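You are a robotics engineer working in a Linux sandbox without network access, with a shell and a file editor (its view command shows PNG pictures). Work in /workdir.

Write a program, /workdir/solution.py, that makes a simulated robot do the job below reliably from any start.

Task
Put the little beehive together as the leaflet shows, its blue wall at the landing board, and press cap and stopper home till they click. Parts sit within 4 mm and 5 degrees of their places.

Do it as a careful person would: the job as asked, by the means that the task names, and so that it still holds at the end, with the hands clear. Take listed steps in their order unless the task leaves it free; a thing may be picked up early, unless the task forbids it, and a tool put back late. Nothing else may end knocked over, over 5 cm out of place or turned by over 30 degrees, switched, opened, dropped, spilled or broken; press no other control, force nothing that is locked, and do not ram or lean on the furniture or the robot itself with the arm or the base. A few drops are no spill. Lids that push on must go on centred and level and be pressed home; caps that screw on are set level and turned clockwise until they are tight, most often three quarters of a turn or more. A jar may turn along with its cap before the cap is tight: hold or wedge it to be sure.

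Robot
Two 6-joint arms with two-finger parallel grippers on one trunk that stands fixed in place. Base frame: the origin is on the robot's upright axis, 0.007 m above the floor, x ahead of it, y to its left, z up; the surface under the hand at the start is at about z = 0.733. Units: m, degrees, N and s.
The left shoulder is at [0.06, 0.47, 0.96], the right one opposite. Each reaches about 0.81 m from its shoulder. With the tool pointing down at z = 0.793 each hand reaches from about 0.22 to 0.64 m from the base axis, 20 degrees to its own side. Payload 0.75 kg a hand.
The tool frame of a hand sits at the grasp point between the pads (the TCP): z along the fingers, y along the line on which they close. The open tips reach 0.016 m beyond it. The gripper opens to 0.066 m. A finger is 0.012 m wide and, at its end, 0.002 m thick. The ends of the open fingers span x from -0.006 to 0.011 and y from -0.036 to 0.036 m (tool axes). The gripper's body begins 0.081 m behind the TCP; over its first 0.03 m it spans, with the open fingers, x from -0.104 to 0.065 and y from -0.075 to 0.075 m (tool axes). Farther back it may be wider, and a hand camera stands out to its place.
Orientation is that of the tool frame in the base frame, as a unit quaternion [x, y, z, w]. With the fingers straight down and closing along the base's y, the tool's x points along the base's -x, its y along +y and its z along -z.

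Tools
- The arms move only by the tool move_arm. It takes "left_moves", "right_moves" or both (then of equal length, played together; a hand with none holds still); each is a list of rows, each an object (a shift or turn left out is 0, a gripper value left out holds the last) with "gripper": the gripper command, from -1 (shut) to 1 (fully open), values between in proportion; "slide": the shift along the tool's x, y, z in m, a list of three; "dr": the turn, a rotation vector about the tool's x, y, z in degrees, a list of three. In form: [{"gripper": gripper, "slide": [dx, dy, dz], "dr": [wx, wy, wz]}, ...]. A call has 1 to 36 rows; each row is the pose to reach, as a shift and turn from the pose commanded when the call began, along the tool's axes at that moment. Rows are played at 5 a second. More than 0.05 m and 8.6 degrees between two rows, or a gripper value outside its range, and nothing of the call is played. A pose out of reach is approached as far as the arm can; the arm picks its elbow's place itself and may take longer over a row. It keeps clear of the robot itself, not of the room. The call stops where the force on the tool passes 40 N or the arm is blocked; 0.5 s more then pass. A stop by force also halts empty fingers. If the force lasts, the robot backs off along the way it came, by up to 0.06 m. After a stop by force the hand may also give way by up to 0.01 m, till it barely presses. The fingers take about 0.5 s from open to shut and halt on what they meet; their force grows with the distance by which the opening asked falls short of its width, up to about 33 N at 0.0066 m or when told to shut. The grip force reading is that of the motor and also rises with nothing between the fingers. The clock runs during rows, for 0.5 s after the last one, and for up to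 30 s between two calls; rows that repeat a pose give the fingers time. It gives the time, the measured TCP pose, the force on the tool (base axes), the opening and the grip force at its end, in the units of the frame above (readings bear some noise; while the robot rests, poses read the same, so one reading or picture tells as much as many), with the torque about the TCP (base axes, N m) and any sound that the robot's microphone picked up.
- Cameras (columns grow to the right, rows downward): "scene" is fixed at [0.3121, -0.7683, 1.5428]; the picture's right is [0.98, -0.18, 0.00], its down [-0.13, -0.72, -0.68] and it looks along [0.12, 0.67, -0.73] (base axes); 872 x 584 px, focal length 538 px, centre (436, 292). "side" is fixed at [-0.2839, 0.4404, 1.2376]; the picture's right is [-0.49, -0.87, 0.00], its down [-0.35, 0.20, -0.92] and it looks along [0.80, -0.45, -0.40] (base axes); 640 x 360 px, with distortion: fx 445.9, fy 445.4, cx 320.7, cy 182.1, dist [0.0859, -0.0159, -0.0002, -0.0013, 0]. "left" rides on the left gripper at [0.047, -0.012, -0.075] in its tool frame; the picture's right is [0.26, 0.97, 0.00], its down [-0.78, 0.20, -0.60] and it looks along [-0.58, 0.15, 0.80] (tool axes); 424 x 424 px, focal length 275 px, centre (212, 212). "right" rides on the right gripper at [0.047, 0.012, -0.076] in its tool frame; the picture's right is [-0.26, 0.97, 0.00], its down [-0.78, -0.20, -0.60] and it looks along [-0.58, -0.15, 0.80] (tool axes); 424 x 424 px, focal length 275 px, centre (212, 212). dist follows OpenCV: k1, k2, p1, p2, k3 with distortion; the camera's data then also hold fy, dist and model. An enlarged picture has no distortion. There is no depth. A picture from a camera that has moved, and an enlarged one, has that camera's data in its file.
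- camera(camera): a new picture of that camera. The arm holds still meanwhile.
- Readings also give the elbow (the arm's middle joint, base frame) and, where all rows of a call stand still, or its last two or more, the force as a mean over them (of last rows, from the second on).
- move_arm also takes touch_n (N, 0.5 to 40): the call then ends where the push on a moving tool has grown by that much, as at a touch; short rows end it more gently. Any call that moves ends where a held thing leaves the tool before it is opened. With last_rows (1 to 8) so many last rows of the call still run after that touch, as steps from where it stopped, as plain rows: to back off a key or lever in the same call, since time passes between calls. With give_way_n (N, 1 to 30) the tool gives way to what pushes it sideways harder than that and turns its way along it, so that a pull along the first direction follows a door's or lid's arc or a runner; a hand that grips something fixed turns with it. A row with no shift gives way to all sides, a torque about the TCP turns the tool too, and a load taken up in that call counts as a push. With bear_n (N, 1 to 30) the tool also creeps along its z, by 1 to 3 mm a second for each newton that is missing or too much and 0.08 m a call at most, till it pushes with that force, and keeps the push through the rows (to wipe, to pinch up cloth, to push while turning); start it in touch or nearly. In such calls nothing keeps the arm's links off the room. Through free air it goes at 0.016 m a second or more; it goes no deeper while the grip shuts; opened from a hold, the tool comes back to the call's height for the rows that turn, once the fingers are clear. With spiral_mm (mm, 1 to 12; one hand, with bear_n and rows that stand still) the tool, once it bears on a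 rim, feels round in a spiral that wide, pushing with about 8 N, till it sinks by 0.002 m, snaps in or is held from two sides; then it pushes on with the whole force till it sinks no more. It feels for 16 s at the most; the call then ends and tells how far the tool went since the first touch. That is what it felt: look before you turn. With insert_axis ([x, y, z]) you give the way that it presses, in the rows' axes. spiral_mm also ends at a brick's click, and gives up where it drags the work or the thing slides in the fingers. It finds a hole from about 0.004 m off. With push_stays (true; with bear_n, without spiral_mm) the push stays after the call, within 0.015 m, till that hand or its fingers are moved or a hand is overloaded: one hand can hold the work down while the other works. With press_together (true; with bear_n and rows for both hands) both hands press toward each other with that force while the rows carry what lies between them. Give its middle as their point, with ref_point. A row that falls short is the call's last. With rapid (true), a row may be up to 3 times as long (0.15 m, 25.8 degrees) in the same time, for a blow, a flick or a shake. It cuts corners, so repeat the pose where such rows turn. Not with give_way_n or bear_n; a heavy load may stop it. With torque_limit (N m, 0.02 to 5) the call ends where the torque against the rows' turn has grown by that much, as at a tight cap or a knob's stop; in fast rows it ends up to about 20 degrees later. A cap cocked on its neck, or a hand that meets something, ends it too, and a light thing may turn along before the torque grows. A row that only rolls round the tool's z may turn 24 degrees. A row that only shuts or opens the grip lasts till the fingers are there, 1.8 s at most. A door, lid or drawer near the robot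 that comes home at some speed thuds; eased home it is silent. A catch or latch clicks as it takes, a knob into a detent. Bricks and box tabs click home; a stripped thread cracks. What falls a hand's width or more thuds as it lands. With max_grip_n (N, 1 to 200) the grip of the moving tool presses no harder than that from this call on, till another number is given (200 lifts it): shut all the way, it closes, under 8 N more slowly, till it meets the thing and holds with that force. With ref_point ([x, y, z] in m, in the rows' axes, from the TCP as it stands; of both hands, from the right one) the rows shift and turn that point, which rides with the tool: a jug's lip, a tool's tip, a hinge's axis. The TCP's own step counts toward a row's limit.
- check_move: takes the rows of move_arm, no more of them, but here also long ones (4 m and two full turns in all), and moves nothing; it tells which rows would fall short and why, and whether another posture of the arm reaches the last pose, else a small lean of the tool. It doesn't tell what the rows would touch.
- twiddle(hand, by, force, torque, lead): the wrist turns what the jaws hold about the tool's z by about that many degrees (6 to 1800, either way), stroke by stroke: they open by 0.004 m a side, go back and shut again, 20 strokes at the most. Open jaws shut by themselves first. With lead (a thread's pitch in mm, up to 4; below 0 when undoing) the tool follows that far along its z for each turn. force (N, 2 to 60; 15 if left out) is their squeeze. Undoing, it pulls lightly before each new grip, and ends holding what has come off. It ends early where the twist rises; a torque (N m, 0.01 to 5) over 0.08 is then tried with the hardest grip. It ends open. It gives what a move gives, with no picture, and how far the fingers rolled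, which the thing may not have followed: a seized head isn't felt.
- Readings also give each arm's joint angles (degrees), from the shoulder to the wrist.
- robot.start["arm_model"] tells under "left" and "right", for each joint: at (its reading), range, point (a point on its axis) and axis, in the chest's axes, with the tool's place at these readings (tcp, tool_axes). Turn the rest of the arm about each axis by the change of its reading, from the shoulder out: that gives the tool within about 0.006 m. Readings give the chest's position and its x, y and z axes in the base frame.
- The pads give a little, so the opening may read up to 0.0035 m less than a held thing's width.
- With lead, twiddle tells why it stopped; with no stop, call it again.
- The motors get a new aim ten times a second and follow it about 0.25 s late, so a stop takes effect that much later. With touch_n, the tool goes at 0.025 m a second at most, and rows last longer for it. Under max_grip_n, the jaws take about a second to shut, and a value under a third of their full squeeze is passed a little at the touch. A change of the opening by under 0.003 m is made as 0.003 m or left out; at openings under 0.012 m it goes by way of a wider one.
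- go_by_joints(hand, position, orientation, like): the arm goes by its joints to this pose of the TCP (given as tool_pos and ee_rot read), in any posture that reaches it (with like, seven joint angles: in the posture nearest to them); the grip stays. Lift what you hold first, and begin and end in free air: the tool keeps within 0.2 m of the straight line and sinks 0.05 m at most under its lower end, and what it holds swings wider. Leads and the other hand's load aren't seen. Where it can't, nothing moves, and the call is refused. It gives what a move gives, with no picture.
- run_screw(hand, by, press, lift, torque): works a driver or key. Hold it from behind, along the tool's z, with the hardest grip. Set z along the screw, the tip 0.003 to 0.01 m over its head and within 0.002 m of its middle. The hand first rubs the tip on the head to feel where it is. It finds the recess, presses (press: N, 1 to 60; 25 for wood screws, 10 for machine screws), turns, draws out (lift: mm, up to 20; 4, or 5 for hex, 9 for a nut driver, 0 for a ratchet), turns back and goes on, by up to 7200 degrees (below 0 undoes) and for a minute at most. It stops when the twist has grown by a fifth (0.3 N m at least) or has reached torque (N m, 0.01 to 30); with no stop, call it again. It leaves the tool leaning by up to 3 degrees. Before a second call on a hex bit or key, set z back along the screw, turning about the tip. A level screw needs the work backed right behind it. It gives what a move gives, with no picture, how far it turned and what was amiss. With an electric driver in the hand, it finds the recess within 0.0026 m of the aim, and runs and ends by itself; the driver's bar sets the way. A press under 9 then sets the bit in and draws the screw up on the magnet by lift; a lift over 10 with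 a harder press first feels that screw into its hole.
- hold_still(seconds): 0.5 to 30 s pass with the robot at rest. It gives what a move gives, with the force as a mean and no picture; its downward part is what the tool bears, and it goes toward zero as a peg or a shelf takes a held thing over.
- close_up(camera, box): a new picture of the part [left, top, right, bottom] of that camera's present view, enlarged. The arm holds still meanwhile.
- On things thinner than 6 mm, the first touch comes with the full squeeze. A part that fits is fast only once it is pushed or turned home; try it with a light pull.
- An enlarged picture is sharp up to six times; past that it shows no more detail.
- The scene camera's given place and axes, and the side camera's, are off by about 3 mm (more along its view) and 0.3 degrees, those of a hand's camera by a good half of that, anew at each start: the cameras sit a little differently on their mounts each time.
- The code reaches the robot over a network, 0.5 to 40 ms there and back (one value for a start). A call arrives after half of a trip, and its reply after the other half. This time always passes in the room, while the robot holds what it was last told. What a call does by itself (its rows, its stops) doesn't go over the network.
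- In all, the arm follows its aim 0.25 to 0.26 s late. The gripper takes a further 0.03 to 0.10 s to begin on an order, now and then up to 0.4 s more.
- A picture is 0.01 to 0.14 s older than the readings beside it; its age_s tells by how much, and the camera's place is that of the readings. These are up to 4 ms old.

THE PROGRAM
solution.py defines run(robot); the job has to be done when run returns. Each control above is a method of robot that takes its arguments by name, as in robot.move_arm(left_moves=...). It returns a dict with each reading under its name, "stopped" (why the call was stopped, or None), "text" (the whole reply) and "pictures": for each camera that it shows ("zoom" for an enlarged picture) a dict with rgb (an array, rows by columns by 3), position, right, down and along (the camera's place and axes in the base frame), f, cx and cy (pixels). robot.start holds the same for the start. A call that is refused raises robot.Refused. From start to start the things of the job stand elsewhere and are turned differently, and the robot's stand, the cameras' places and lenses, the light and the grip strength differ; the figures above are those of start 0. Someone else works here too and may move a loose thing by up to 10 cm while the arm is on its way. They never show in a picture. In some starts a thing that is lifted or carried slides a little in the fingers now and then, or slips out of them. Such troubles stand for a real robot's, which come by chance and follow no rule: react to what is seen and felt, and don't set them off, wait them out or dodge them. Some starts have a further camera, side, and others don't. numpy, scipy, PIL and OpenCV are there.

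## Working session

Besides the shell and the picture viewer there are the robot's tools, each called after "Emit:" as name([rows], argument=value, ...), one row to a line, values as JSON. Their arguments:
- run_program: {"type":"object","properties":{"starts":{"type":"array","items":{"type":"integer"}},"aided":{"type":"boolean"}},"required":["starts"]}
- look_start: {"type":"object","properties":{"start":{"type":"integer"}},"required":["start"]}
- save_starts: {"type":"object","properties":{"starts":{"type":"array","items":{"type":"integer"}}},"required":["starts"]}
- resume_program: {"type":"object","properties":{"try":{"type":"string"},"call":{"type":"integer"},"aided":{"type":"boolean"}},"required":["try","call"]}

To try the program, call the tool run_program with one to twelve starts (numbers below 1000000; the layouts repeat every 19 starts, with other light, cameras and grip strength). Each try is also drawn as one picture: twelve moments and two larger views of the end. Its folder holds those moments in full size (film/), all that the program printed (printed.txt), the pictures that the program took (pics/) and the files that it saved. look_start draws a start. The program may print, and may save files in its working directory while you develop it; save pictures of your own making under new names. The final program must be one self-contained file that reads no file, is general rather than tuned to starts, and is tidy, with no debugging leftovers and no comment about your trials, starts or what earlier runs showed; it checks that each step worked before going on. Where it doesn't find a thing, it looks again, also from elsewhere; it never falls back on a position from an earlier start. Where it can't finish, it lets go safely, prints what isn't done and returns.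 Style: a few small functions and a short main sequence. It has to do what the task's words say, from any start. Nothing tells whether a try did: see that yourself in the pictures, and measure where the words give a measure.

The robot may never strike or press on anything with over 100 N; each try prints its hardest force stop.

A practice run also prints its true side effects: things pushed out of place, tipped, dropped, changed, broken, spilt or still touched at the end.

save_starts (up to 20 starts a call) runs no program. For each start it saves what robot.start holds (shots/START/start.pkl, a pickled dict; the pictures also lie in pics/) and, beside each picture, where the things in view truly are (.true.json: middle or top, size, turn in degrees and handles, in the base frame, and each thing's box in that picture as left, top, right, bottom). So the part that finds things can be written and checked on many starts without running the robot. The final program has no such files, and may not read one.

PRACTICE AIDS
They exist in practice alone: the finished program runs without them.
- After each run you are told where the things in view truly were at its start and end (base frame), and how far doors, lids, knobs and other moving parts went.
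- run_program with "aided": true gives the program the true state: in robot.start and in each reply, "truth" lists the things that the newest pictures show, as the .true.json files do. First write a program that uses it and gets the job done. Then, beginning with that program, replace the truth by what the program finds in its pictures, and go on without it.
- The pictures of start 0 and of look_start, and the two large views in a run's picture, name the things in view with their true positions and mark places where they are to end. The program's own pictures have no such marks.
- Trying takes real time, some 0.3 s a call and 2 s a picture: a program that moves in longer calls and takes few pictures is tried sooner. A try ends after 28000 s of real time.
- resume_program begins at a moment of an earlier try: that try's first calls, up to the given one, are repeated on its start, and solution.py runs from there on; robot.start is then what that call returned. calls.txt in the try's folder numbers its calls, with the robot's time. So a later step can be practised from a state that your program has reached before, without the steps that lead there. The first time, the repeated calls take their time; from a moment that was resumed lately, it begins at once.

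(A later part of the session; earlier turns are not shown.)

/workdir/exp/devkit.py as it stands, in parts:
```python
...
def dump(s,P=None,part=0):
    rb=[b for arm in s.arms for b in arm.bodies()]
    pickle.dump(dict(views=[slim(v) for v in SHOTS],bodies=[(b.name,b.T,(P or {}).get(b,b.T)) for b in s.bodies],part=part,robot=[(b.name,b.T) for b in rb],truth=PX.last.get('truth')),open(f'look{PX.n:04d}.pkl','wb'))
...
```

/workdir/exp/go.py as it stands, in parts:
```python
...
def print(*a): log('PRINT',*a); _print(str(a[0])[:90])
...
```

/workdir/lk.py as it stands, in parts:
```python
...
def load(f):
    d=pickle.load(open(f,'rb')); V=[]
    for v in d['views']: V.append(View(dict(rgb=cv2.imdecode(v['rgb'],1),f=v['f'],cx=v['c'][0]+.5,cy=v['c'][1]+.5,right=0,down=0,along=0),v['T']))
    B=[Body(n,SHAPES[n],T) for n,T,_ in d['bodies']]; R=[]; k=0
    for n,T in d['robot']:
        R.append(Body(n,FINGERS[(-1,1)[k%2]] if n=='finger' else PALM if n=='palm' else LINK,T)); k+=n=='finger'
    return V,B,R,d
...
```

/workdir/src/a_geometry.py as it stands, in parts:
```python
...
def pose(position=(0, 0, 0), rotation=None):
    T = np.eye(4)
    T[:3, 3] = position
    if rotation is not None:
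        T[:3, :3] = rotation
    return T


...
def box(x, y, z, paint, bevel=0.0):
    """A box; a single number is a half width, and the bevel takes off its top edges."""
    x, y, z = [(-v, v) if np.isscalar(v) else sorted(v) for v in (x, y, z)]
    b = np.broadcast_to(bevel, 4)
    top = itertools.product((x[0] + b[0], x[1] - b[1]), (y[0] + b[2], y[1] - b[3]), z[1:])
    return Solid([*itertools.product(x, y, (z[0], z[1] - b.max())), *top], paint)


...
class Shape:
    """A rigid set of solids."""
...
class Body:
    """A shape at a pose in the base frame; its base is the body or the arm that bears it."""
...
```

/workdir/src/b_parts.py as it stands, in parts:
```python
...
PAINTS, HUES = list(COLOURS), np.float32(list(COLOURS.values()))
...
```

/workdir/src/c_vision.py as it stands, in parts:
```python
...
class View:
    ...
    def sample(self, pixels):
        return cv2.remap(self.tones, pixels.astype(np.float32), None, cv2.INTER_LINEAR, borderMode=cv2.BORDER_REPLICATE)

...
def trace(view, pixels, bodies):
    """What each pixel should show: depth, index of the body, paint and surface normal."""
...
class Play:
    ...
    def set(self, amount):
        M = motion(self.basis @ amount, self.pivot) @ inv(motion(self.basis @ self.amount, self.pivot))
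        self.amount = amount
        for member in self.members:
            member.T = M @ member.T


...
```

```bash
cd /workdir && head -64 runs/040_start142/log.txt | sed 's/  */ /g; s/ cpu.*//' | cut -c1-130; sed -n 300,341p src/h_finding.py
```

```text
[3 6] glance scene 
[4 9] find floor scene False 0.05 [ 494.7 -178.3 807.8] -19 tilt 0
[5 11] find roof scene False 0.04 [763.4 -61.5 775.1] -19 tilt 0
[6 12] find crown board scene False 0.05 [ 515.1 -228. 752.2] 160 tilt 0
[7 15] find wall rack scene False 0.01 [599.7 25.5 738.5] -109 tilt 0
[8 17] find frame rack scene False 0.07 [397.5 85.8 743.9] -101 tilt 0
[11 20] find holder scene False 0.05 [810.7 449.4 753.6] 177 tilt 0
[12 22] find feeder scene False 0.05 [577.7 126. 784.7] 89 tilt 0
[14 27] find yellow slide scene False 0.05 [ 254.4 -172.1 760.1] -145 tilt 51
[17 31] find green slide scene False 0.35 [ 347.1 -344.1 741.5] 48 tilt 80
[18 33] find cage scene False 0.45 [ 245.8 -163.5 774.4] -136 tilt 0
[19 34] find stopper scene False 0.34 [ 227.4 -291.8 748.4] 0 tilt 0
[20 35] find cap scene False 0.38 [ 281.6 -282.9 747.4] -91 tilt 0
[26 40] glance right [-12.5 13.2 1.3 1.7 2.2 0.9]
[28 45] find floor right False 0.23 [ 513.1 -211.1 802.5] -109 tilt 0
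[30 48] find roof right False 0.35 [ 494.6 -489.2 770.4] -100 tilt 0
[31 50] find crown board right False 0.12 [ 281.3 -420.3 747.8] -103 tilt 0
[32 54] find wall rack right False 0.20 [598.6 29.9 738.3] -109 tilt 0
[35 58] find frame rack right False 0.12 [398.1 85.1 742.9] -101 tilt 0
[37 60] find holder right False 0.32 [ 310.2 -152.1 750.3] -104 tilt 0
[41 63] find feeder right False 0.07 [661.4 179.1 778.6] -37 tilt 0
[46 68] find yellow slide right False 0.30 [ 374.9 -168. 739.3] -24 tilt 75
[47 72] find green slide right False 0.51 [ 346.9 -343.9 738.4] 48 tilt 74
[50 75] find cage right True 0.45 [ 246. -164.3 770.8] -137 tilt 0
[50 76] find stopper right False 0.35 [ 228.1 -294. 744.9] 0 tilt 0
[51 77] find cap right True 0.39 [ 281.9 -284.1 743.5] -91 tilt 0
[53 79] glance right [ 8.2 -8.4 -2.2 0.5 1.6 0.2]
[54 86] find floor right True 0.25 [ 513.4 -211.1 801.2] -109 tilt 0
[56 90] find roof right True 0.47 [ 494.6 -490.5 769.6] -100 tilt 0
[57 91] find crown board right True 0.55 [ 277.8 -438. 746.8] -103 tilt 0
[61 100] find wall rack right False 0.22 [598.5 30.6 738.5] -109 tilt 0
[65 104] find frame rack right False 0.12 [398.5 84.8 741.8] -101 tilt 0
[66 106] find holder right True 0.38 [ 310.2 -152.1 750.6] -104 tilt 0
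[67 108] find feeder right False 0.18 [ 215.2 -138.9 778.8] -14 tilt 0
[71 114] find yellow slide right True 0.37 [ 375.5 -167.9 737.5] -24 tilt 75
[72 118] find green slide right True 0.57 [ 347.3 -345.1 736.5] 48 tilt 78
[73 119] find stopper right True 0.40 [ 227.8 -294.1 744.2] 90 tilt 0
[75 122] glance right [-3.3 -5.2 2.5 -0.1 -0.2 -0.1]
[77 128] find wall rack right False 0.21 [598.2 30.7 738.7] -109 tilt 0
[78 130] find frame rack right False 0.22 [397.6 87.5 741.2] -101 tilt 0
[79 133] find feeder right False 0.24 [653.9 200. 777.9] 110 tilt 0
[82 138] glance left [ 3.3 1.5 -1.8 2. -0.9 -0.3]
[85 144] find wall rack left False 0.20 [598.6 28.2 738.3] -109 tilt 0
[88 150] find frame rack left False 0.21 [397.6 87.4 740.9] -101 tilt 0
[91 154] find feeder left False 0.20 [657.9 210.3 775.4] 109 tilt 0
[93 156] glance left [-2.7 -1.8 0.5 -0.1 -0.4 0.1]
[95 162] find wall rack left False 0.21 [599.1 29.3 738.4] -109 tilt 0
[98 170] find frame rack left True 0.26 [397.7 88.5 740.7] -101 tilt 0
[99 173] find feeder left False 0.20 [659.8 210.2 773.4] 108 tilt 0
[101 177] glance left [-1.5 -0.5 -1.2 0.6 -0.1 -0.1]
[102 181] find wall rack left False 0.23 [598.6 30. 738.6] -109 tilt 0
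[105 185] find feeder left False 0.20 [659.9 211.8 772.2] 108 tilt 0
[106 188] SNAP FILL 0 white wall call 106 clock 86.1
[106 204] drag plan wall rack merit 12.8 from 36.0 [-48.2 -1.2 3.6] 2 of 4 try 10 56464 []
[106 204] PINCH left end wall lean 10 at [-42. 0.9 55.2] z [ 0.5 0.2 -0.9] y [ 0. -1. -0.2] 16.0 q [-27.4 55.5 55.6 -33.5 59.2 -80
[112 218] look end wall 0.32/580 moved [ 0.1 -0.7 1.7 -0.4 0.1 -0.2] left [-3.8 -1. -0.6 0. 0.4 -0.2] right [ 2.5 0.6 -1.4 -0.5 -0
[117 222] look end wall 0.38/528 moved [-0.2 0.2 -0.1 0.1 -0. -0.1] right [ 0.3 -0.7 0.2 0.1 0.1 0. ] 4 views all 0.37
[118 223] settle left 1 calls miss 0.42 [-0.2 -1.3 -0.8 0.1 0.1 -0.1]
[119 224] settle left 0 calls miss 0.67 [ 0.2 -0.6 0.8 0. -0.2 -0.1]
[122 231] hauled [-5.6 2.6 -1. ] read [16.7 -8.1 1.2] gap 9.1 short [-1.8 -1.9 0.2 0.1 -0.8 -0.2]
[125 240] look wall rack 0.36/740 moved [-20.2 14.7 2.4 0. 0. 2.1] 2 views all 0.33
[129 249] look wall rack 0.33/1349 moved [ 0.4 -0.2 0. 0. 0. -0.1] 4 views all 0.32
[129 249] stage [-26.9 12.9 1.1] went [-19.8 14.5 2.1] footing 0.22499999999999998 crept [-0.5 -0.8 -2.7]
[135 262] look wall rack 0.38/1160 moved [ 0.2 -0.2 -0.3 0. 0. 0.1] 4 views all 0.34

def look_for(bench, owner, searches):
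    """Looks with one camera for the things that are lost or in doubt."""
    view = bench.glance(owner)
    bench.chart(view)
    for search in list(searches):
        bench.bodies = [body for body in bench.bodies if body not in search.group]
        if search.go_on(owner, view):
            searches.remove(search)
        if search.merit > LIKELY:
            bench.bodies += search.group


def outlooks_on(bench, points):
    """The hands' cameras in turn, each time from a place where it looks down on the next of these points."""
    for point in points:
        choices = []
        for arm in [arm for arm in bench.arms if not arm.held]:
            q = bench.random.uniform((-90, -15, 35, -60, 20, -150), (90, 65, 140, 60, 120, 150), (20000, 6)) * DEG
            lenses = forward(arm.shoulder, q)[0] @ arm.mount
            ray, seen = point - lenses[:, :3, 3], unit((inv(lenses) @ np.r_[point, 1])[:, :3])
            cost = 2 * np.linalg.norm(seen - unit(np.array([0, -0.35, 1])), axis=1) + 3 * np.linalg.norm(ray + 0.28 * UP, axis=1)
            few = np.argsort(cost)[:40]
            few = few[bench.overhang(arm.balls(q[few])) < 20 * MM]
            choices += [(cost[k], arm, q[k]) for k in few[clearance(bench, arm, q[few]) > 45 * MM][:1]]
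        for _, arm, q in sorted(choices, key=first)[:1]:
            travel(bench, arm, forward(arm.shoulder, q)[0], 66)
            yield arm
            park(bench, arm)


def find_lost(bench):
    """Searches for the things that are lost, first about where they were last, from as many places as it takes."""
    searches = [Search(bench, group, fallen=True) for group in bench.lost]
    spots = [group[0].middle * [1, 1, 0] + bench.table.T[:3, 3] + bench.random.normal(size=3) * [stray, stray, 0]
             for stray in (0, 0.1, 0.15) for group in bench.lost]
    owners = itertools.chain([bench], outlooks_on(bench, spots), outlooks(bench))
    while searches and (owner := next(owners, None)):
        look_for(bench, owner, searches)
    bench.lost = [group for group in bench.lost if group[0] not in bench.bodies]
```

```bash
cd /workdir && ls runs/040_start142/pics | head -5; python3 - <<'EOF'
from PIL import Image
import glob
f=sorted(glob.glob('/workdir/runs/040_start142/pics/*scene.png'))[:2]
print(f)
Image.open(f[-1]).convert('RGB').save('/workdir/v/a.jpg')
EOF
```

```text
000_left.json
000_left.png
000_right.json
000_right.png
000_scene.json
['/workdir/runs/040_start142/pics/000_scene.png', '/workdir/runs/040_start142/pics/004_scene.png']
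```

View /workdir/v/a.jpg

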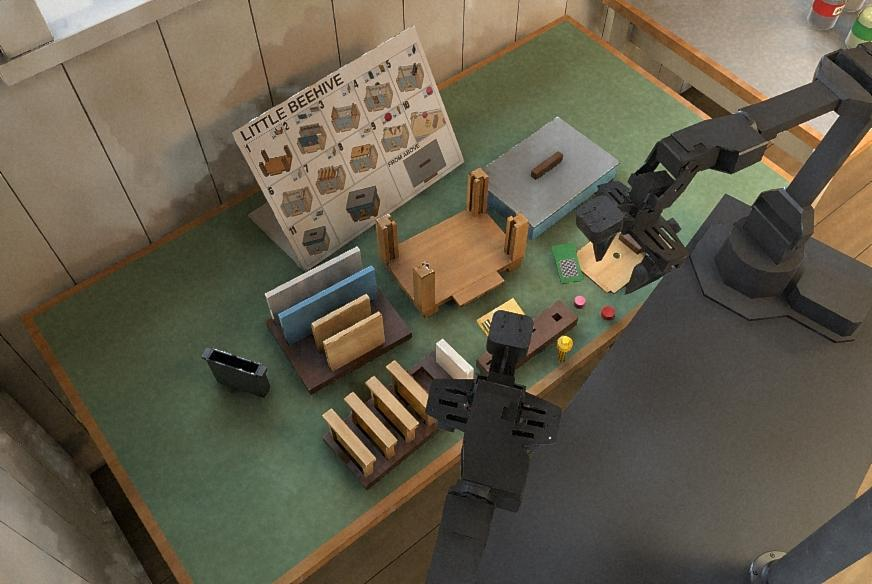

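```bash
cd /workdir && sed -n 1,75p src/c_vision.py; sed -n 1,30p src/b_parts.py | grep -n -i "paint\|colour" ; grep -n "PAINTS" src/*.py | head
```

```text
# ---------------------------------------------------------------- pictures

def tones(rgb):
    """Brightness and two hue coordinates, on a logarithmic scale."""
    r, g, b = np.moveaxis(np.log(np.asarray(rgb, np.float32) + 10), -1, 0)
    return np.stack([(r + g + b) / 3, r - g, b - g], -1)


class View:
    """A picture, with the pose of its camera and the robot's limbs as they were at the time."""

    def __init__(self, picture, T=None, limbs=()):
        self.rgb, self.f = np.asarray(picture["rgb"]), picture["f"]
        axes = np.array([picture[k] for k in ("right", "down", "along")]).T
        self.T = pose(picture["position"], Rotation.from_matrix(axes).as_matrix()) if T is None else T
        self.centre = np.array([picture["cx"], picture["cy"]]) - 0.5
        self.size = np.array(self.rgb.shape[1::-1])
        self.tones = tones(cv2.GaussianBlur(self.rgb.astype(np.float32), (0, 0), 0.8))
        self.riders = [(limb.shape, inv(self.T) @ limb.T) for limb in limbs]

    @property
    def limbs(self):
        return [Body("limb", shape, self.T @ T) for shape, T in self.riders]

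    def project(self, points):
        p = (points - self.T[:3, 3]) @ self.T[:3, :3]
        return self.centre + self.f * p[..., :2] / np.maximum(p[..., 2:], 1e-4), p[..., 2]

    def rays(self, pixels):
        """Directions in the base frame, one metre long along the camera's axis."""
        p = (pixels - self.centre) / self.f
        return p @ self.T[:3, :2].T + self.T[:3, 2]

    def shows(self, pixels, border=0):
        return ((pixels >= border) & (pixels <= self.size - 1 - border)).all(-1)

    def sample(self, pixels):
        return cv2.remap(self.tones, pixels.astype(np.float32), None, cv2.INTER_LINEAR, borderMode=cv2.BORDER_REPLICATE)

    def paints(self, pixels):
        """For a grid of pixels, how well each paint fits compared with the best one, from 0 to 1."""
        thinned = self.tones[::6, ::6]
        weight = likeness(thinned, 0) ** 2 + 1e-3
        tone = self.sample(pixels) - [np.average(thinned[..., 0], weights=weight), 0, 0]
        miss = (((tone[..., None, :] - HUES[:, :3]) / HUES[:, 3:]) ** 2).sum(-1)
        return np.exp(-0.5 * (miss - np.minimum(miss.min(-1, keepdims=True), 6))).astype(np.float32)


def trace(view, pixels, bodies):
    """What each pixel should show: depth, index of the body, paint and surface normal."""
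    n = len(pixels)
    depth, owner, paint, normal = np.full(n, 9.0), np.full(n, -1), np.zeros(n, int), np.zeros((n, 3))
    rays = view.rays(pixels)
    lines = unit(rays)
    for index, body in enumerate([*bodies, *view.limbs]):
        away = body.middle - view.T[:3, 3]
        near = np.nonzero(away @ away - (lines @ away) ** 2 < body.shape.radius ** 2)[0]
        if not len(near):
            continue
        eye, local = apply(inv(body.T), view.T[:3, 3]), (rays[near] @ body.T[:3, :3]).T
        for solid in body.shape.solids:
            slope = solid.planes[:, :3] @ local + 1e-12
            t = -(solid.planes[:, :3] @ eye + solid.planes[:, 3])[:, None] / slope
            entries = np.where(slope < 0, t, -9.0)
            entry = entries.max(0)
            hit = (entry < np.where(slope > 0, t, 9.0).min(0)) & (entry > 0.01) & (entry < depth[near])
            if hit.any():
                at = near[hit]
                depth[at], owner[at], paint[at] = entry[hit], index, PAINTS.index(solid.paint)
                normal[at] = solid.planes[entries[:, hit].argmax(0), :3] @ body.T[:3, :3].T
    return depth, owner, paint, normal


def facing_edges(view, body, spacing):
    """Points and tangents on the body's creases and outlines, about so many pixels apart."""
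3:COLOURS = {  # brightness against the mat, log(red / green), log(blue / green), and their spreads
13:PAINTS, HUES = list(COLOURS), np.float32(list(COLOURS.values()))
25:def long_wall_shape(paint, rail_top):
27:    solids = [box(92.5, 5, (0, 105), paint), box(86, (5, 13), (78.3, 86.8), "pine")]
src/b_parts.py:13:PAINTS, HUES = list(COLOURS), np.float32(list(COLOURS.values()))
src/c_vision.py:69:                depth[at], owner[at], paint[at] = entry[hit], index, PAINTS.index(solid.paint)
src/c_vision.py:100:    keep = seen & differ & (paint != PAINTS.index("robot")).all(0) & (owner[2:] == index).any(0)
src/h_finding.py:46:    sizes = np.zeros(len(PAINTS))
src/h_finding.py:48:        sizes[PAINTS.index(solid.paint)] += np.sort(half)[1:].prod()
src/h_finding.py:60:        patch[taken] = [0.7] + [0.25] * (len(PAINTS) - 1)
src/h_finding.py:104:            paints, flat = np.log(view.paints(pixels) + 0.06).reshape(-1, len(PAINTS)), pixels.reshape(-1, 2)
```

```bash
cd /workdir && sed -n 3,13p src/b_parts.py; sed -n 88,215p src/c_vision.py
```

```text
COLOURS = {  # brightness against the mat, log(red / green), log(blue / green), and their spreads
    "mat": (0.0, -0.10, -0.27, 0.5, 0.06, 0.08), "oak": (-0.1, 0.35, -0.50, 0.4, 0.08, 0.17),
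    "pine": (0.3, 0.23, -0.40, 0.4, 0.07, 0.13), "blue": (-0.1, -0.22, 0.05, 0.4, 0.14, 0.11),
    "white": (0.4, 0.07, -0.13, 0.4, 0.07, 0.10), "brown": (-0.6, 0.31, -0.30, 0.35, 0.11, 0.12),
    "yellow": (0.0, 0.23, -1.15, 0.6, 0.14, 0.42), "green": (-0.1, -0.42, -0.42, 0.4, 0.18, 0.16),
    "red": (-0.3, 0.95, -0.18, 0.5, 0.40, 0.15), "pink": (0.1, 0.58, 0.11, 0.5, 0.20, 0.10),
    "zinc": (0.3, 0.03, -0.04, 0.45, 0.08, 0.12), "black": (-1.0, 0.09, -0.13, 0.5, 0.10, 0.19),
    "mesh": (-0.1, 0.08, -0.12, 0.8, 0.08, 0.10), "hole": (-0.9, 0.05, -0.35, 0.6, 0.16, 0.25),
    "bore": (-0.6, 0.62, 0.10, 0.5, 0.20, 0.10), "robot": (-0.7, 0.07, -0.10, 0.5, 0.08, 0.10),
}
PAINTS, HUES = list(COLOURS), np.float32(list(COLOURS.values()))
    """Edge points that nothing hides: point, pixel, normal, body index and the paint on both sides."""
    found = [facing_edges(view, body, spacing) for body in bodies]
    points, tangents = np.vstack([f[0] for f in found]), np.vstack([f[1] for f in found])
    index = np.repeat(np.arange(len(bodies)), [len(f[0]) for f in found])
    pixels, depth = view.project(points)
    across = unit(view.project(points + 1e-4 * tangents)[0] - pixels) @ np.array([[0, 1], [-1, 0]])
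    beside = np.vstack([pixels + k * across for k in (-0.1, 0.1, -2.5, 2.5)])
    far, owner, paint, normal = [a.reshape(4, len(points), *a.shape[1:])
                                 for a in trace(view, beside, [*bodies, *others])]
    seen = (far[:2].max(0) > depth - 0.7 * MM) & (owner[:2] == index).any(0)
    differ = ((paint[2] != paint[3]) | ((normal[2] * normal[3]).sum(1) < 0.9)
              | (np.abs(far[0] - far[1]) > 8 * MM))
    keep = seen & differ & (paint != PAINTS.index("robot")).all(0) & (owner[2:] == index).any(0)
    return points[keep], pixels[keep], across[keep], index[keep], paint[2:, keep], (owner[2:] == index)[:, keep]


def likeness(tone, paint):
    """How well colours agree with a paint, from 0 to 1."""
    return np.exp(-0.5 * (((tone[..., 1:] - HUES[paint, 1:3]) / HUES[paint, 4:]) ** 2).sum(-1))


def edge_peaks(view, pixels, across, paint, own, reach, count=5):
    """The likeliest edges along each normal, as offsets in pixels and weights."""
    steps = np.arange(-reach - 3, reach + 4)
    line = pixels[:, None] + steps[:, None] * across[:, None]
    along = across[:, None, ::-1] * [1, -1]
    profile = sum(view.sample(line + k * along) for k in (-3, -1.5, 0, 1.5, 3)) / 5
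    slope = np.linalg.norm((profile[:, 2:] - profile[:, :-2]) * np.float32([1, 1.5, 1]), axis=2)
    before, here, after = slope[:, 1:-3], slope[:, 2:-2], slope[:, 3:-1]
    weight = here ** 2 / (here ** 2 + 0.05 ** 2) * (0.6 + 0.4 * here / (here + 0.2))
    weight *= (here >= before) & (here > after)
    for side, tone in enumerate((profile[:, :-6], profile[:, 6:])):
        least = np.where(own[side], 0.05, 0.4)[:, None]
        weight *= least + (1 - least) * np.sqrt(likeness(tone, paint[side][:, None]))
    place = steps[3:-3] + np.clip(0.5 * (after - before) / (np.abs(2 * here - before - after) + 1e-6), -0.5, 0.5)
    best = np.argsort(-weight, axis=1)[:, :count]
    return np.take_along_axis(place, best, 1), np.take_along_axis(weight, best, 1)


# ---------------------------------------------------------------- fitting solids to pictures

def spread(mm, degrees, frame=None):
    """Independent shifts and turns along the axes of a frame, as the columns of a matrix."""
    sizes = np.r_[np.broadcast_to(mm, 3) * MM, np.broadcast_to(degrees, 3) * DEG]
    return (np.kron(np.eye(2), np.eye(3) if frame is None else frame[:3, :3]) * sizes)[:, sizes > 0]


class Play:
    """How far a group of bodies and views may together lie from where they are thought to be."""

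    def __init__(self, members, basis, pivot=None):
        self.members, self.basis = members, basis
        self.pivot = members[0].T[:3, 3].copy() if pivot is None else pivot
        self.amount, self.doubt = np.zeros(basis.shape[1]), basis @ basis.T

    def set(self, amount):
        M = motion(self.basis @ amount, self.pivot) @ inv(motion(self.basis @ self.amount, self.pivot))
        self.amount = amount
        for member in self.members:
            member.T = M @ member.T


def edge_evidence(view, bodies, plays, others, limit, spacing):
    """For each visible edge point: how the plays move it, the edges found near it and its blur."""
    points, pixels, across, index, paint, own = visible_edges(view, bodies, others, spacing)
    scale = view.f / view.project(points)[1]
    lean = ((pixels - view.centre) * across).sum(1) / view.f
    gain = (across @ view.T[:3, :2].T - np.outer(lean, view.T[:3, 2])) * scale[:, None]
    columns = []
    for play in plays:
        sign = np.array([b in play.members for b in bodies], float)[index] - (view in play.members)
        columns.append(np.c_[gain, np.cross(points - play.pivot, gain)] @ play.basis * sign[:, None])
    J = np.hstack(columns)
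    if not len(J):
        return J, np.zeros((0, 5)), np.zeros((0, 5)), scale, scale, index
    reach = int(np.clip(2.5 * np.percentile(np.linalg.norm(J, axis=1), 85), 4, limit))
    place, weight = edge_peaks(view, pixels, across, paint, own, reach)
    return J, place, weight, np.hypot(0.6, 0.25 * MM * scale), np.full(len(J), reach), index


def best_amounts(J, place, weight, blur, reach, current, draws):
    """Searches the plays' amounts that lay the edge points on found edges."""
    n, trust = J.shape[1], min(0.3, 60 / len(J))
    J, place, weight = J.astype(np.float32), place.astype(np.float32), weight.astype(np.float32)

    def pull(steps, width):
        miss = ((steps.astype(np.float32) @ J.T)[:, None] - place.T) / width.astype(np.float32)
        return weight.T * np.exp(-0.5 * np.minimum(miss * miss, 40))

    def merit(steps, width):
        return trust * np.log(0.1 + pull(steps, width).max(1)).sum(1) - 0.5 * ((current + steps) ** 2).sum(1)

    steps = np.zeros((1, n))
    if draws:
        size = min(1.0, np.median(reach / (np.linalg.norm(J, axis=1) + 1e-6)) / 2)
        trials = np.random.default_rng(0).normal(size=(draws, n)) * size
        steps = np.vstack([steps, trials[np.argsort(-merit(trials, np.maximum(blur, reach / 7)))[:draws // 16]]])
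    for part in (5, 7, 10, 14, 20, 30, 60, 60):
        width = np.maximum(blur, reach / part)
        share = pull(steps, width)
        share /= (share.sum(1, keepdims=True) + 0.1) * np.float32(width ** 2 / trust)
        stiffness = (J.T * share.sum(1)[:, None]) @ J + np.eye(n)
        steps = np.linalg.solve(stiffness, ((share * place.T).sum(1) @ J - current)[..., None])[..., 0]
    k = np.argmax(merit(steps, 1.5 * blur))
    return current + steps[k], inv(stiffness[k]), pull(steps[k:k + 1], 1.5 * blur)[0].max(0)


def fit(views, bodies, plays, others=(), limits=(36, 12, 5), spacing=7):
    """Moves the plays till the bodies' edges lie on those in the views.

    Gives, for each body, the share of its edge points that the pictures bear out, and their number.
    """
    support = {body: (0.0, 0) for body in bodies}
    for limit in limits:
        found = [edge_evidence(view, bodies, plays, others, limit, spacing) for view in views]
        *evidence, index = [np.concatenate(column) for column in zip(*found)]
        if len(index) < 8:
            break
        current = np.concatenate([play.amount for play in plays])
        amounts, doubt, borne = best_amounts(*evidence, current, 6 * limit if limit > 8 else 0)
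        for play in plays:
            n = len(play.amount)
            play.set(amounts[:n])
            play.doubt = play.basis @ doubt[:n, :n] @ play.basis.T
            amounts, doubt = amounts[n:], doubt[n:, n:]
        support = {b: (borne[index == k].sum() / max((index == k).sum(), 1), (index == k).sum())
                   for k, b in enumerate(bodies)}
    return support
```

```bash
cd /workdir && sed -n 1,8p src/h_finding.py; sed -n 42,276p src/h_finding.py
```

```text
# ---------------------------------------------------------------- finding things

LIKELY, CERTAIN = 0.13, 0.24  # how well edges and colours must agree with a thing
QUARTER_TURNS = Rotation.create_group("O").as_matrix()


def lying(shape):
    """The attitudes in which a shape can rest on a table, each with its middle over the origin."""
    ground = np.moveaxis(np.mgrid[0.15:1.0:pitch, -0.95:0.95:pitch, height:height + 1:2][..., 0], 0, -1)
    pixels, depth = view.project(ground)
    paints, taken = unexplained(view, pixels, known)
    paints[taken] = 0
    sizes = np.zeros(len(PAINTS))
    for solid, (_, half) in zip(shape.solids, shape.blocks):
        sizes[PAINTS.index(solid.paint)] += np.sort(half)[1:].prod()
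    blur = lambda image, k: cv2.GaussianBlur(image, (0, 0), k * shape.radius / pitch)
    presence = np.exp(np.log(blur(paints, 0.4) + 0.01) @ sizes / sizes.sum()) * np.minimum(blur(paints[..., 0], 1), 0.25)
    found = []
    for _ in range(count):
        cell = np.unravel_index(presence.argmax(), presence.shape)
        if presence[cell] < 0.005:
            break
        presence[np.linalg.norm(ground - ground[cell], axis=2) < shape.radius * 0.9] = 0
        lattice = pixels[cell] + np.mgrid[-24:25, -24:25].T * view.f * shape.radius / depth[cell] / 13
        patch, taken = unexplained(view, lattice, known)
        patch[..., 0] = 0.6 * patch[..., 0] + 0.4 * (1 - patch[..., sizes.argmax()])
        patch[taken] = [0.7] + [0.25] * (len(PAINTS) - 1)
        for attitude, yaw in itertools.product(attitudes, range(0, 360, 15 if shape.radius > 0.03 else 90)):
            T = pose((*ground[cell][:2], level)) @ turn("z", yaw) @ attitude
            _, owner, paint, _ = trace(view, lattice[9:-9, 9:-9].reshape(-1, 2), [Body("guess", shape, T)])
            inside, paint = np.float32(owner == 0).reshape(31, 31), paint.reshape(31, 31)
            ring = cv2.dilate(inside, np.ones((5, 5))) - inside
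            weight = inside / (inside.sum() + 1) * 0.6 + ring / (ring.sum() + 1) * 0.4
            scores = sum(cv2.matchTemplate(patch[..., k], weight * (paint == k), cv2.TM_CCORR) for k in np.unique(paint))
            ray = view.rays(lattice[15:, 15:][np.unravel_index(scores.argmax(), scores.shape)])
            spot = view.T[:3, 3] + ray * (height - view.T[2, 3]) / ray[2]
            found.append((scores.max(), pose(spot - ground[cell]) @ T))
    return found


@functools.cache
def skin(shape):
    """Points spread over the outside of a shape, with their outward directions scaled by area, and their paints."""
    rows = []
    for R in QUARTER_TURNS[np.unique(QUARTER_TURNS[:, :, 2].round(), axis=0, return_index=True)[1]]:
        half = np.abs((shape.high - shape.middle) @ R[:, :2])
        pixels = np.array(list(itertools.product(*(np.linspace(-h, h, 2 * int(9 * h / shape.radius) + 3)[1::2] for h in half))))
        view = View(dict(zip(("right", "down", "along"), R.T), position=shape.middle - 5 * R[:, 2], rgb=np.eye(3)[None], f=5, cx=0.5, cy=0.5))
        depth, owner, paint, _ = trace(view, pixels, [Body("model", shape, np.eye(4))])
        outward = np.tile(-R[:, 2] * half.prod() / len(pixels), (len(pixels), 1))
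        rows.append(np.c_[view.T[:3, 3] + view.rays(pixels) * depth[:, None], outward, paint][owner == 0])
    points, outward, paint = np.split(np.float32(np.vstack(rows)), (3, 6), 1)
    outward /= np.sqrt(0.1 + (paint == paint.T).mean(1, keepdims=True))  # small features count for more
    return points, 4 * outward / np.abs(outward).sum(), np.int32(paint[:, 0])


def centred(shape, middles, rotations):
    """Poses that put a shape's middle at these points."""
    poses = np.tile(np.eye(4), (len(middles), 1, 1))
    poses[:, :3, :3], poses[:, :3, 3] = rotations, middles - rotations @ shape.middle
    return poses


class Tumble:
    """What the colours in some views tell about a part that may have come to rest in any attitude."""

    def __init__(self, bench, views, body):
        self.bench, self.body, self.maps = bench, body, []
        for view in views:
            pixels = np.mgrid[:view.size[0]:3, :view.size[1]:3].T
            paints, flat = np.log(view.paints(pixels) + 0.06).reshape(-1, len(PAINTS)), pixels.reshape(-1, 2)
            depth, owner, paint, _ = trace(view, flat, [bench.table, *bench.bodies])
            known = paints[np.arange(len(paint)), paint]
            known[(owner <= 0) & (bench.mat_room()[cells(view.T[:3, 3] + view.rays(flat) * depth[:, None])] < 0)] /= 8
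            self.maps.append((view, depth, paints - known[:, None]))

    def sightings(self, points):
        """For each view: whether nothing known hides the points, their pixels, and by how much each paint suits a pixel better."""
        for view, depths, gains in self.maps:
            pixels, depth = view.project(points)
            index = np.int32(np.clip(pixels + 1, 0, view.size - 1) / 3) @ [1, (view.size[0] + 2) // 3]
            yield view, view.shows(pixels) & (depth < depths[index] + 4 * MM), index, gains

    def score(self, poses):
        """How much the part explains in each pose, less what it sinks into things or hangs in the air."""
        points, outward, paint = skin(self.body.shape)
        balls, faces = placed(poses, np.pad(points, ((0, 0), (0, 1)))), outward @ np.swapaxes(poses[:, :3, :3], 1, 2)
        racks = [body for body in self.bench.bodies if body.name in STANDS[1:]]
        gap, pocket = room(balls, self.bench.obstacles(*racks)) / MM, room(balls, racks) / MM
        total = -0.06 * np.maximum(-np.minimum(gap + 2, pocket + 14), 0) - 0.02 * np.maximum(np.minimum(gap, pocket) - 4, 0)
        total -= 2 * np.linalg.norm(balls[:, :, :2].mean(1) - self.body.middle[:2], axis=1)
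        for view, seen, index, gains in self.sightings(balls[..., :3]):
            area = np.maximum(faces @ unit(view.T[:3, 3] - balls[:, 0, :3])[..., None], 0)[..., 0]
            total += (area * seen * gains[index, paint]).sum(1) / len(self.maps)
        return total

    def guesses(self, count=5):
        """The best poses that random steps lead to from where the part's colours show."""
        shape, random = self.body.shape, self.bench.random
        places = random.uniform((0.15, -0.9, 0), (0.9, 0.9, 0.17), (300000, 3)) + self.bench.table.T[:3, 3]
        hints = sum(seen * gains[:, np.setdiff1d(skin(shape)[2], 0)].max(1)[index] for _, seen, index, gains in self.sightings(places))
        places = places[np.argsort(3 * np.linalg.norm((places - self.body.middle)[:, :2], axis=1) - hints)[:300]]
        places = np.vstack([places, places * UP + (self.body.middle + random.normal(0, 0.02, places.shape)) * [1, 1, 0]])
        poses = centred(shape, np.repeat(places, 3, 0), Rotation.random(1800, random).as_matrix())
        for reach, kept in zip(np.geomspace(0.7, 0.08, 16), np.geomspace(500, 40, 16)):
            tries = 3600 // len(poses)
            old = np.repeat(poses, tries, 0)
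            steps = random.normal(size=(len(old), 6)) * reach * (np.arange(len(old)) % tries / tries)[:, None]
            new = centred(shape, old[:, :3] @ np.r_[shape.middle, 1] + steps[:, :3] * shape.radius / 2,
                          Rotation.from_rotvec(steps[:, 3:]).as_matrix() @ old[:, :3, :3])
            scores = self.score(new).reshape(-1, tries)
            poses = new[np.arange(len(poses)) * tries + scores.argmax(1)][np.argsort(-scores.max(1))[:int(kept)]]
        found = []
        for T, corners in zip(poses, placed(poses, np.pad(around(shape.corners, 0), ((0, 0), (0, 1))))):
            if all(np.linalg.norm(corners[:, None] - other, axis=2).min(1).max() > 0.25 * shape.radius for _, other in found):
                found.append((T, corners))
        return [T for T, _ in found[:count]]


def lookalikes(shape, same):
    """The quarter and half turns after which a shape is the very same, or else those after which it fills about the same space."""
    size = shape.high - shape.low
    pivot = pose(np.where(size > size.min(), shape.middle, shape.centre))
    turns = [pivot @ pose(rotation=R) @ inv(pivot) for R in QUARTER_TURNS if np.allclose(np.abs(R) @ size, size, 0.3)]
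    change = lambda T: np.linalg.norm(apply(T, shape.corners)[:, None] - shape.corners, axis=2).min(1).max()
    return [T for T in turns if (change(T) < 0.5 * MM) == same]


def agreement(view, bodies, others):
    """How well the colours agree where the bodies should show, and the share of them that shows."""
    corners = view.project(np.vstack([body.corners for body in bodies]))[0]
    lattice = corners.min(0) + np.mgrid[0:1:32j, 0:1:32j].T * np.ptp(corners, axis=0)
    pixels = lattice.reshape(-1, 2)
    depth, owner, paint, _ = trace(view, pixels, bodies)
    shown = (owner >= 0) & (owner < len(bodies)) & view.shows(pixels) & (depth < trace(view, pixels, others)[0] + 2 * MM)
    fits = view.paints(lattice).reshape(len(pixels), -1)[shown, paint[shown]]
    return np.minimum(fits * 3, 1).sum() / (shown.sum() + 3), min(shown.mean() / 0.55, 1)


def attitudes_of(name, fallen):
    """How a thing may stand, lie or lean when it is laid out, or when it may have fallen."""
    shape = SHAPES[name]
    if "slide" in name:
        return [*lying(shape)[:4 if fallen else 2], shift(z=19) @ turn("x", 53) @ pose(-shape.middle)]
    return lying(shape) if fallen and name not in STANDS else [pose(-shape.middle * [1, 1, 0])]


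def free_slots(bench, name):
    """The empty seats in racks, holder and hive that a part of this kind may be in, each with what it belongs to."""
    slots = [(rack, seat) for rack, stock in (*STOCK.items(), *SLOTS.items()) for kind, seat in stock if kind == name]
    slots += [("floor", seat) for place in LEAFLET if place.name == name and place.base for seat in place.seats[:1]]
    return [(base, seat) for rack, seat in slots for base in bench.named(rack)
            if all(apart(other.T, base.T @ seat)[0] > 15 for other in bench.named(name))]


class Search:
    """The search for a group of bodies, with the wide and the enlarged pictures that it has used so far."""

    def __init__(self, bench, group, fallen):
        self.bench, self.group, self.body, self.shape = bench, group, group[0], merged(group)
        self.attitudes, self.last = attitudes_of(self.body.name, fallen), [self.body.T] * fallen
        self.merit, self.views, self.zooms = 0.0, [], []

    def pictures_of(self, trial, owner):
        """The enlarged pictures, from different outlooks, that show the bodies best."""
        middle, view = apply(trial[0].T, self.shape.middle), self.views[-1]
        near = {wide: zoom for spot, wide, zoom in self.zooms if np.linalg.norm(spot - middle) < 0.5 * self.shape.radius}
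        worth = lambda picture: np.prod(agreement(picture, trial, self.bench.bodies))
        if view not in near and worth(view) > 0.08:
            near[view] = self.bench.shoot(owner, around(middle, 0.85 * self.shape.radius / MM))
            self.zooms.append((middle, view, near[view]))
        return sorted(near.values(), key=worth)[-3:]

    def trial(self, T, owner, tilt=0):
        """Fits the bodies from a guessed pose; gives how well they then agree, their pose and how much of them was seen."""
        trial, known = [Body(body.name, body.shape, T @ inv(self.body.T) @ body.T) for body in self.group], self.bench.bodies
        tilt = tilt or 4 * (T[2, 2] < 0.999 or "slide" in self.body.name)
        play = Play(trial, spread((7, 7, 3 if tilt or len(self.views) == 1 else 1), (tilt, tilt, 6)), apply(T, self.shape.middle))
        if T is not self.body.T and tilt < 5:
            fit(self.views[-1:], trial, [play], known, (12, 9), 3)
        zooms = self.pictures_of(trial, owner)
        if not zooms:
            return 0.0, T, 0.0
        lenses = [Play([zoom], spread(1.5, 0)) for zoom in zooms]
        support = fit(zooms, trial, [play, *lenses], known, (24, 10, 5)).values()
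        (colour, shown), overall = [np.transpose([agreement(view, trial, known) for view in views]) + 1e-6
                                    for views in (zooms, self.views)]
        for lens in lenses:
            lens.set(np.zeros(3))
        merit = sum(share * n for share, n in support) / (sum(n for _, n in support) + 5) * np.tanh(2 * shown.sum())
        merit *= np.average(colour, weights=shown) ** 2 * min(np.average(overall[0], weights=overall[1]) / 0.6, 1) ** 2
        sunk = trial[0].corners[:, 2].min() - apply(T, self.body.shape.corners)[:, 2].min()
        return merit * np.exp(-(sunk / (10 * MM)) ** 4) * (1.6 if self.base_at(trial[0].T) else 1), trial[0].T, shown.sum()

    def base_at(self, T):
        """The rack, holder or hive in whose slot the part sits at this pose, if any."""
        slots = free_slots(self.bench, self.body.name)
        return next((base for base, seat in slots if np.less(apart(T, base.T @ seat), (8, 14)).all()), None)

    def with_tumbles(self, found, owner):
        """Adds trials in any attitude, and weighs all trials by how much of the views they explain."""
        shape, last = self.body.shape, self.last[0]
        tumble = Tumble(self.bench, self.views[-5:], Body(self.body.name, shape, last))
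        trial = lambda T, tilt: self.trial(min((T @ M for M in lookalikes(shape, True)), key=lambda T: apart(T, last)[1]), owner, tilt)

        def weighed(trials):
            scores = tumble.score(np.array([T for _, T, _ in trials]))
            self.dbg = [(m, s, T) for (m, T, *_), s in zip(trials, scores)]
            weights = np.exp(2 * (scores - scores.max()) / max(scores.max(), 1)) * np.clip(scores.max() / 0.15, 0.01, 1)
            weights *= [1.1 - min(shape.radius, 0.07) * apart(T, last)[1] / 40 for _, T, _ in trials]
            return [(merit * weight, T, seen) for (merit, T, seen), weight in zip(trials, weights)]

        below = [base.T @ seat for base, seat in free_slots(self.bench, self.body.name)]
        below = [T @ shift(z=10) @ turn("yx"[shape.high[:2].argmin()], degrees) for T in below
                 for degrees in (-40, -24, -10, 10, 24, 40) if np.linalg.norm((T - last)[:2, 3]) < 20 * MM]
        found = found + [trial(T, 7) for T in (*tumble.guesses(), *below)]
        best = max(weighed(found), key=first)[1]
        return weighed(found + [trial(best @ M, 5) for M in lookalikes(shape, False)])

    def go_on(self, owner, view):
        """Puts the bodies where they agree best with this view and the earlier ones; tells whether that is certain."""
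        bench, body = self.bench, self.body
        self.views.append(view)
        ranked = guesses(view, self.shape, self.attitudes, bench.table.T[2, 3], bench.bodies)
        ranked = sorted((guess for guess in ranked if bench.on_table(apply(guess[1], self.shape.middle))), key=first)[::-1]
        starts = []
        for score, T in ranked:
            new = not any(np.less(apart(T, other), (25, 20)).all() for other in starts)
            if new and len(starts) < 7 and score > max(0.42, ranked[0][0] - 0.15):
                starts.append(T)
        starts = [body.T] * int(self.merit > 0) + self.last + starts
        found = [(0.0, body.T, 0.0), *(self.trial(T, owner) for T in starts)]
        found += [self.trial(base.T @ seat, owner, 4 * len(self.last)) for base, seat in free_slots(bench, body.name)]
        if starts and body.name == "floor":
            found.append(self.trial(max(found, key=first)[1] @ turn("z", 180), owner))
        if self.last and body.name not in STANDS and len(self.views) > 1:
            found = self.with_tumbles(found, owner)
        self.merit, T, seen = max(found, key=first)
        body.base = self.base_at(T)
        move(self.group, T)
        return self.merit > CERTAIN and seen > 1.1
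```

```bash
cd /workdir && cat lk.py | head -14; cat > /tmp/e.py <<'EOF'
from lk import *
import glob
np.set_printoptions(precision=2,suppress=True,linewidth=200)
rows=[]
for r in sorted(glob.glob('runs/03[456]_start*')+glob.glob('runs/040_start*')):
    S=sorted(glob.glob(r+'/snap*')); 
    if not S: continue
    n0=int(S[0][-8:-4]); Ls=[f for f in sorted(glob.glob(r+'/look*')) if int(f[-8:-4])>n0][:90:6]
    acc={}
    for f in Ls:
        V,B,R,d=load(f); z=min(b.T[2,3] for b in B if b.name=='floor'); tb=Body('t',Shape([box((300,750),(-500,350),(-50,0),'mat')]),pose((0,0,z)))
        palms=[b for b in R if b.name=='palm']
        for v in V:
            dist=[np.linalg.norm(p.T[:3,3]-v.T[:3,3]) for p in palms]; cam='scene' if min(dist)>0.12 else 'LR'[int(np.argmin(np.abs(np.array(dist)-0.09)))]
            px=np.mgrid[4:v.size[0]:9,4:v.size[1]:9].T; t=v.sample(px).reshape(-1,3); _,o,p,_=trace(v,px.reshape(-1,2),[tb,*B,*R])
            for k in set(p[o>=0]): acc.setdefault((cam,k),[]).append(t[(p==k)&(o>=0)])
    for cam in ('scene','L','R'):
        rows.append((r[-3:],cam,np.array([np.median(np.vstack(acc[cam,k]),0) if (cam,k) in acc and len(np.vstack(acc[cam,k]))>15 else [np.nan]*3 for k in range(len(PAINTS))])))
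pickle.dump(rows,open('v/hues.pkl','wb'))
X=np.array([r[2] for r in rows]); sc=np.array([r[1]=='scene' for r in rows])
for name,m in (('scene',sc),('hand',~sc)):
  print(name)
  for k,p in enumerate(PAINTS): print(' ',p,'model',HUES[k,1:3],'mean',np.nanmean(X[m,k,1:],0),'sd',np.nanstd(X[m,k,1:],0),'sd rel. mat',np.nanstd(X[m,k,1:]-X[m,0,1:],0),'142',X[-3 if name=='scene' else -1,k])
EOF
export OMP_NUM_THREADS=1 OPENBLAS_NUM_THREADS=1; time PYTHONPATH=$PYTHONPATH:/workdir python3 /tmp/e.py 2>&1 | grep -v Warn
```

```text
"""python3 lk.py RUNDIR [call numbers...] : overlays of looks"""
from dev import *
import os
def load(f):
    d=pickle.load(open(f,'rb')); V=[]
    for v in d['views']: V.append(View(dict(rgb=cv2.imdecode(v['rgb'],1),f=v['f'],cx=v['c'][0]+.5,cy=v['c'][1]+.5,right=0,down=0,along=0),v['T']))
    B=[Body(n,SHAPES[n],T) for n,T,_ in d['bodies']]; R=[]; k=0
    for n,T in d['robot']:
        R.append(Body(n,FINGERS[(-1,1)[k%2]] if n=='finger' else PALM if n=='palm' else LINK,T)); k+=n=='finger'
    return V,B,R,d
if __name__=='__main__':
    ims=[]
    for a in sys.argv[2:]:
        n,_,which=a.partition(':')
  for k,p in enumerate(PAINTS): print(' ',p,'model',HUES[k,1:3],'mean',np.nanmean(X[m,k,1:],0),'sd',np.nanstd(X[m,k,1:],0),'sd rel. mat',np.nanstd(X[m,k,1:]-X[m,0,1:],0),'142',X[-3 if name=='scene' else -1,k])
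  var = nanvar(a, axis=axis, dtype=dtype, out=out, ddof=ddof,
scene
  mat model [-0.1  -0.27] mean [-0.09 -0.29] sd [0.03 0.03] sd rel. mat [0. 0.] 142 [ 4.46 -0.14 -0.22]
  oak model [ 0.35 -0.5 ] mean [ 0.38 -0.56] sd [0.03 0.04] sd rel. mat [0.02 0.03] 142 [ 4.38  0.36 -0.52]
  pine model [ 0.23 -0.4 ] mean [ 0.26 -0.45] sd [0.03 0.04] sd rel. mat [0.02 0.03] 142 [ 4.55  0.25 -0.44]
  blue model [-0.22  0.05] mean [-0.22  0.05] sd [0.04 0.07] sd rel. mat [0.04 0.07] 142 [ 4.46 -0.22  0.06]
  white model [ 0.07 -0.13] mean [ 0.09 -0.14] sd [0.03 0.04] sd rel. mat [0.02 0.03] 142 [ 4.88  0.07 -0.13]
  brown model [ 0.31 -0.3 ] mean [ 0.33 -0.31] sd [0.04 0.06] sd rel. mat [0.03 0.04] 142 [ 4.32  0.19 -0.12]
  yellow model [ 0.23 -1.15] mean [ 0.29 -1.2 ] sd [0.05 0.17] sd rel. mat [0.04 0.16] 142 [ 4.64  0.29 -0.83]
  green model [-0.42 -0.42] mean [-0.45 -0.51] sd [0.08 0.08] sd rel. mat [0.08 0.07] 142 [ 4.46 -0.55 -0.53]
  red model [ 0.95 -0.18] mean [ 1.08 -0.19] sd [0.16 0.07] sd rel. mat [0.16 0.07] 142 [nan nan nan]
  pink model [0.58 0.11] mean [0.65 0.12] sd [0.05 0.03] sd rel. mat [0.04 0.03] 142 [5.02 0.64 0.17]
  zinc model [ 0.03 -0.04] mean [ 0.04 -0.05] sd [0.05 0.06] sd rel. mat [0.03 0.06] 142 [ 4.81  0.01 -0.05]
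  black model [ 0.09 -0.13] mean [ 0.11 -0.13] sd [0.07 0.1 ] sd rel. mat [0.06 0.1 ] 142 [ 3.85 -0.02 -0.14]
  mesh model [ 0.08 -0.12] mean [ 0.06 -0.06] sd [0.03 0.03] sd rel. mat [0.01 0.02] 142 [ 4.9   0.04 -0.03]
  hole model [ 0.05 -0.35] mean [ 0.35 -0.32] sd [0.06 0.08] sd rel. mat [0.05 0.06] 142 [ 4.3   0.22 -0.12]
  bore model [0.62 0.1 ] mean [nan nan] sd [nan nan] sd rel. mat [nan nan] 142 [nan nan nan]
  robot model [ 0.07 -0.1 ] mean [ 0.08 -0.11] sd [0.03 0.04] sd rel. mat [0.01 0.02] 142 [ 4.05  0.02 -0.05]
hand
  mat model [-0.1  -0.27] mean [-0.09 -0.29] sd [0.03 0.03] sd rel. mat [0. 0.] 142 [ 4.49 -0.1  -0.26]
  oak model [ 0.35 -0.5 ] mean [ 0.37 -0.55] sd [0.03 0.05] sd rel. mat [0.01 0.04] 142 [ 4.34  0.37 -0.49]
  pine model [ 0.23 -0.4 ] mean [ 0.26 -0.44] sd [0.03 0.04] sd rel. mat [0.01 0.03] 142 [ 4.77  0.27 -0.42]
  blue model [-0.22  0.05] mean [-0.22  0.05] sd [0.04 0.06] sd rel. mat [0.02 0.04] 142 [ 4.67 -0.21  0.1 ]
  white model [ 0.07 -0.13] mean [ 0.09 -0.15] sd [0.03 0.03] sd rel. mat [0.01 0.02] 142 [ 4.94  0.09 -0.09]
  brown model [ 0.31 -0.3 ] mean [ 0.32 -0.31] sd [0.05 0.05] sd rel. mat [0.04 0.04] 142 [ 4.2   0.33 -0.28]
  yellow model [ 0.23 -1.15] mean [ 0.27 -1.17] sd [0.05 0.18] sd rel. mat [0.03 0.19] 142 [ 4.42  0.36 -1.19]
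  green model [-0.42 -0.42] mean [-0.41 -0.47] sd [0.1 0.1] sd rel. mat [0.09 0.09] 142 [nan nan nan]
  red model [ 0.95 -0.18] mean [ 1.01 -0.19] sd [0.15 0.08] sd rel. mat [0.15 0.07] 142 [nan nan nan]
  pink model [0.58 0.11] mean [0.63 0.1 ] sd [0.05 0.03] sd rel. mat [0.04 0.03] 142 [nan nan nan]
  zinc model [ 0.03 -0.04] mean [ 0.05 -0.09] sd [0.04 0.05] sd rel. mat [0.02 0.04] 142 [ 5.14  0.09 -0.15]
  black model [ 0.09 -0.13] mean [ 0.08 -0.1 ] sd [0.04 0.07] sd rel. mat [0.03 0.06] 142 [ 4.11  0.09 -0.13]
  mesh model [ 0.08 -0.12] mean [ 0.05 -0.06] sd [0.03 0.03] sd rel. mat [0.02 0.02] 142 [nan nan nan]
  hole model [ 0.05 -0.35] mean [ 0.35 -0.37] sd [0.1  0.22] sd rel. mat [0.08 0.22] 142 [ 3.62  0.35 -0.31]
  bore model [0.62 0.1 ] mean [nan nan] sd [nan nan] sd rel. mat [nan nan] 142 [nan nan nan]
  robot model [ 0.07 -0.1 ] mean [ 0.09 -0.14] sd [0.03 0.03] sd rel. mat [0.01 0.01] 142 [ 3.91  0.09 -0.09]
real	0m20.596s
user	0m18.609s
sys	0m0.629s
```

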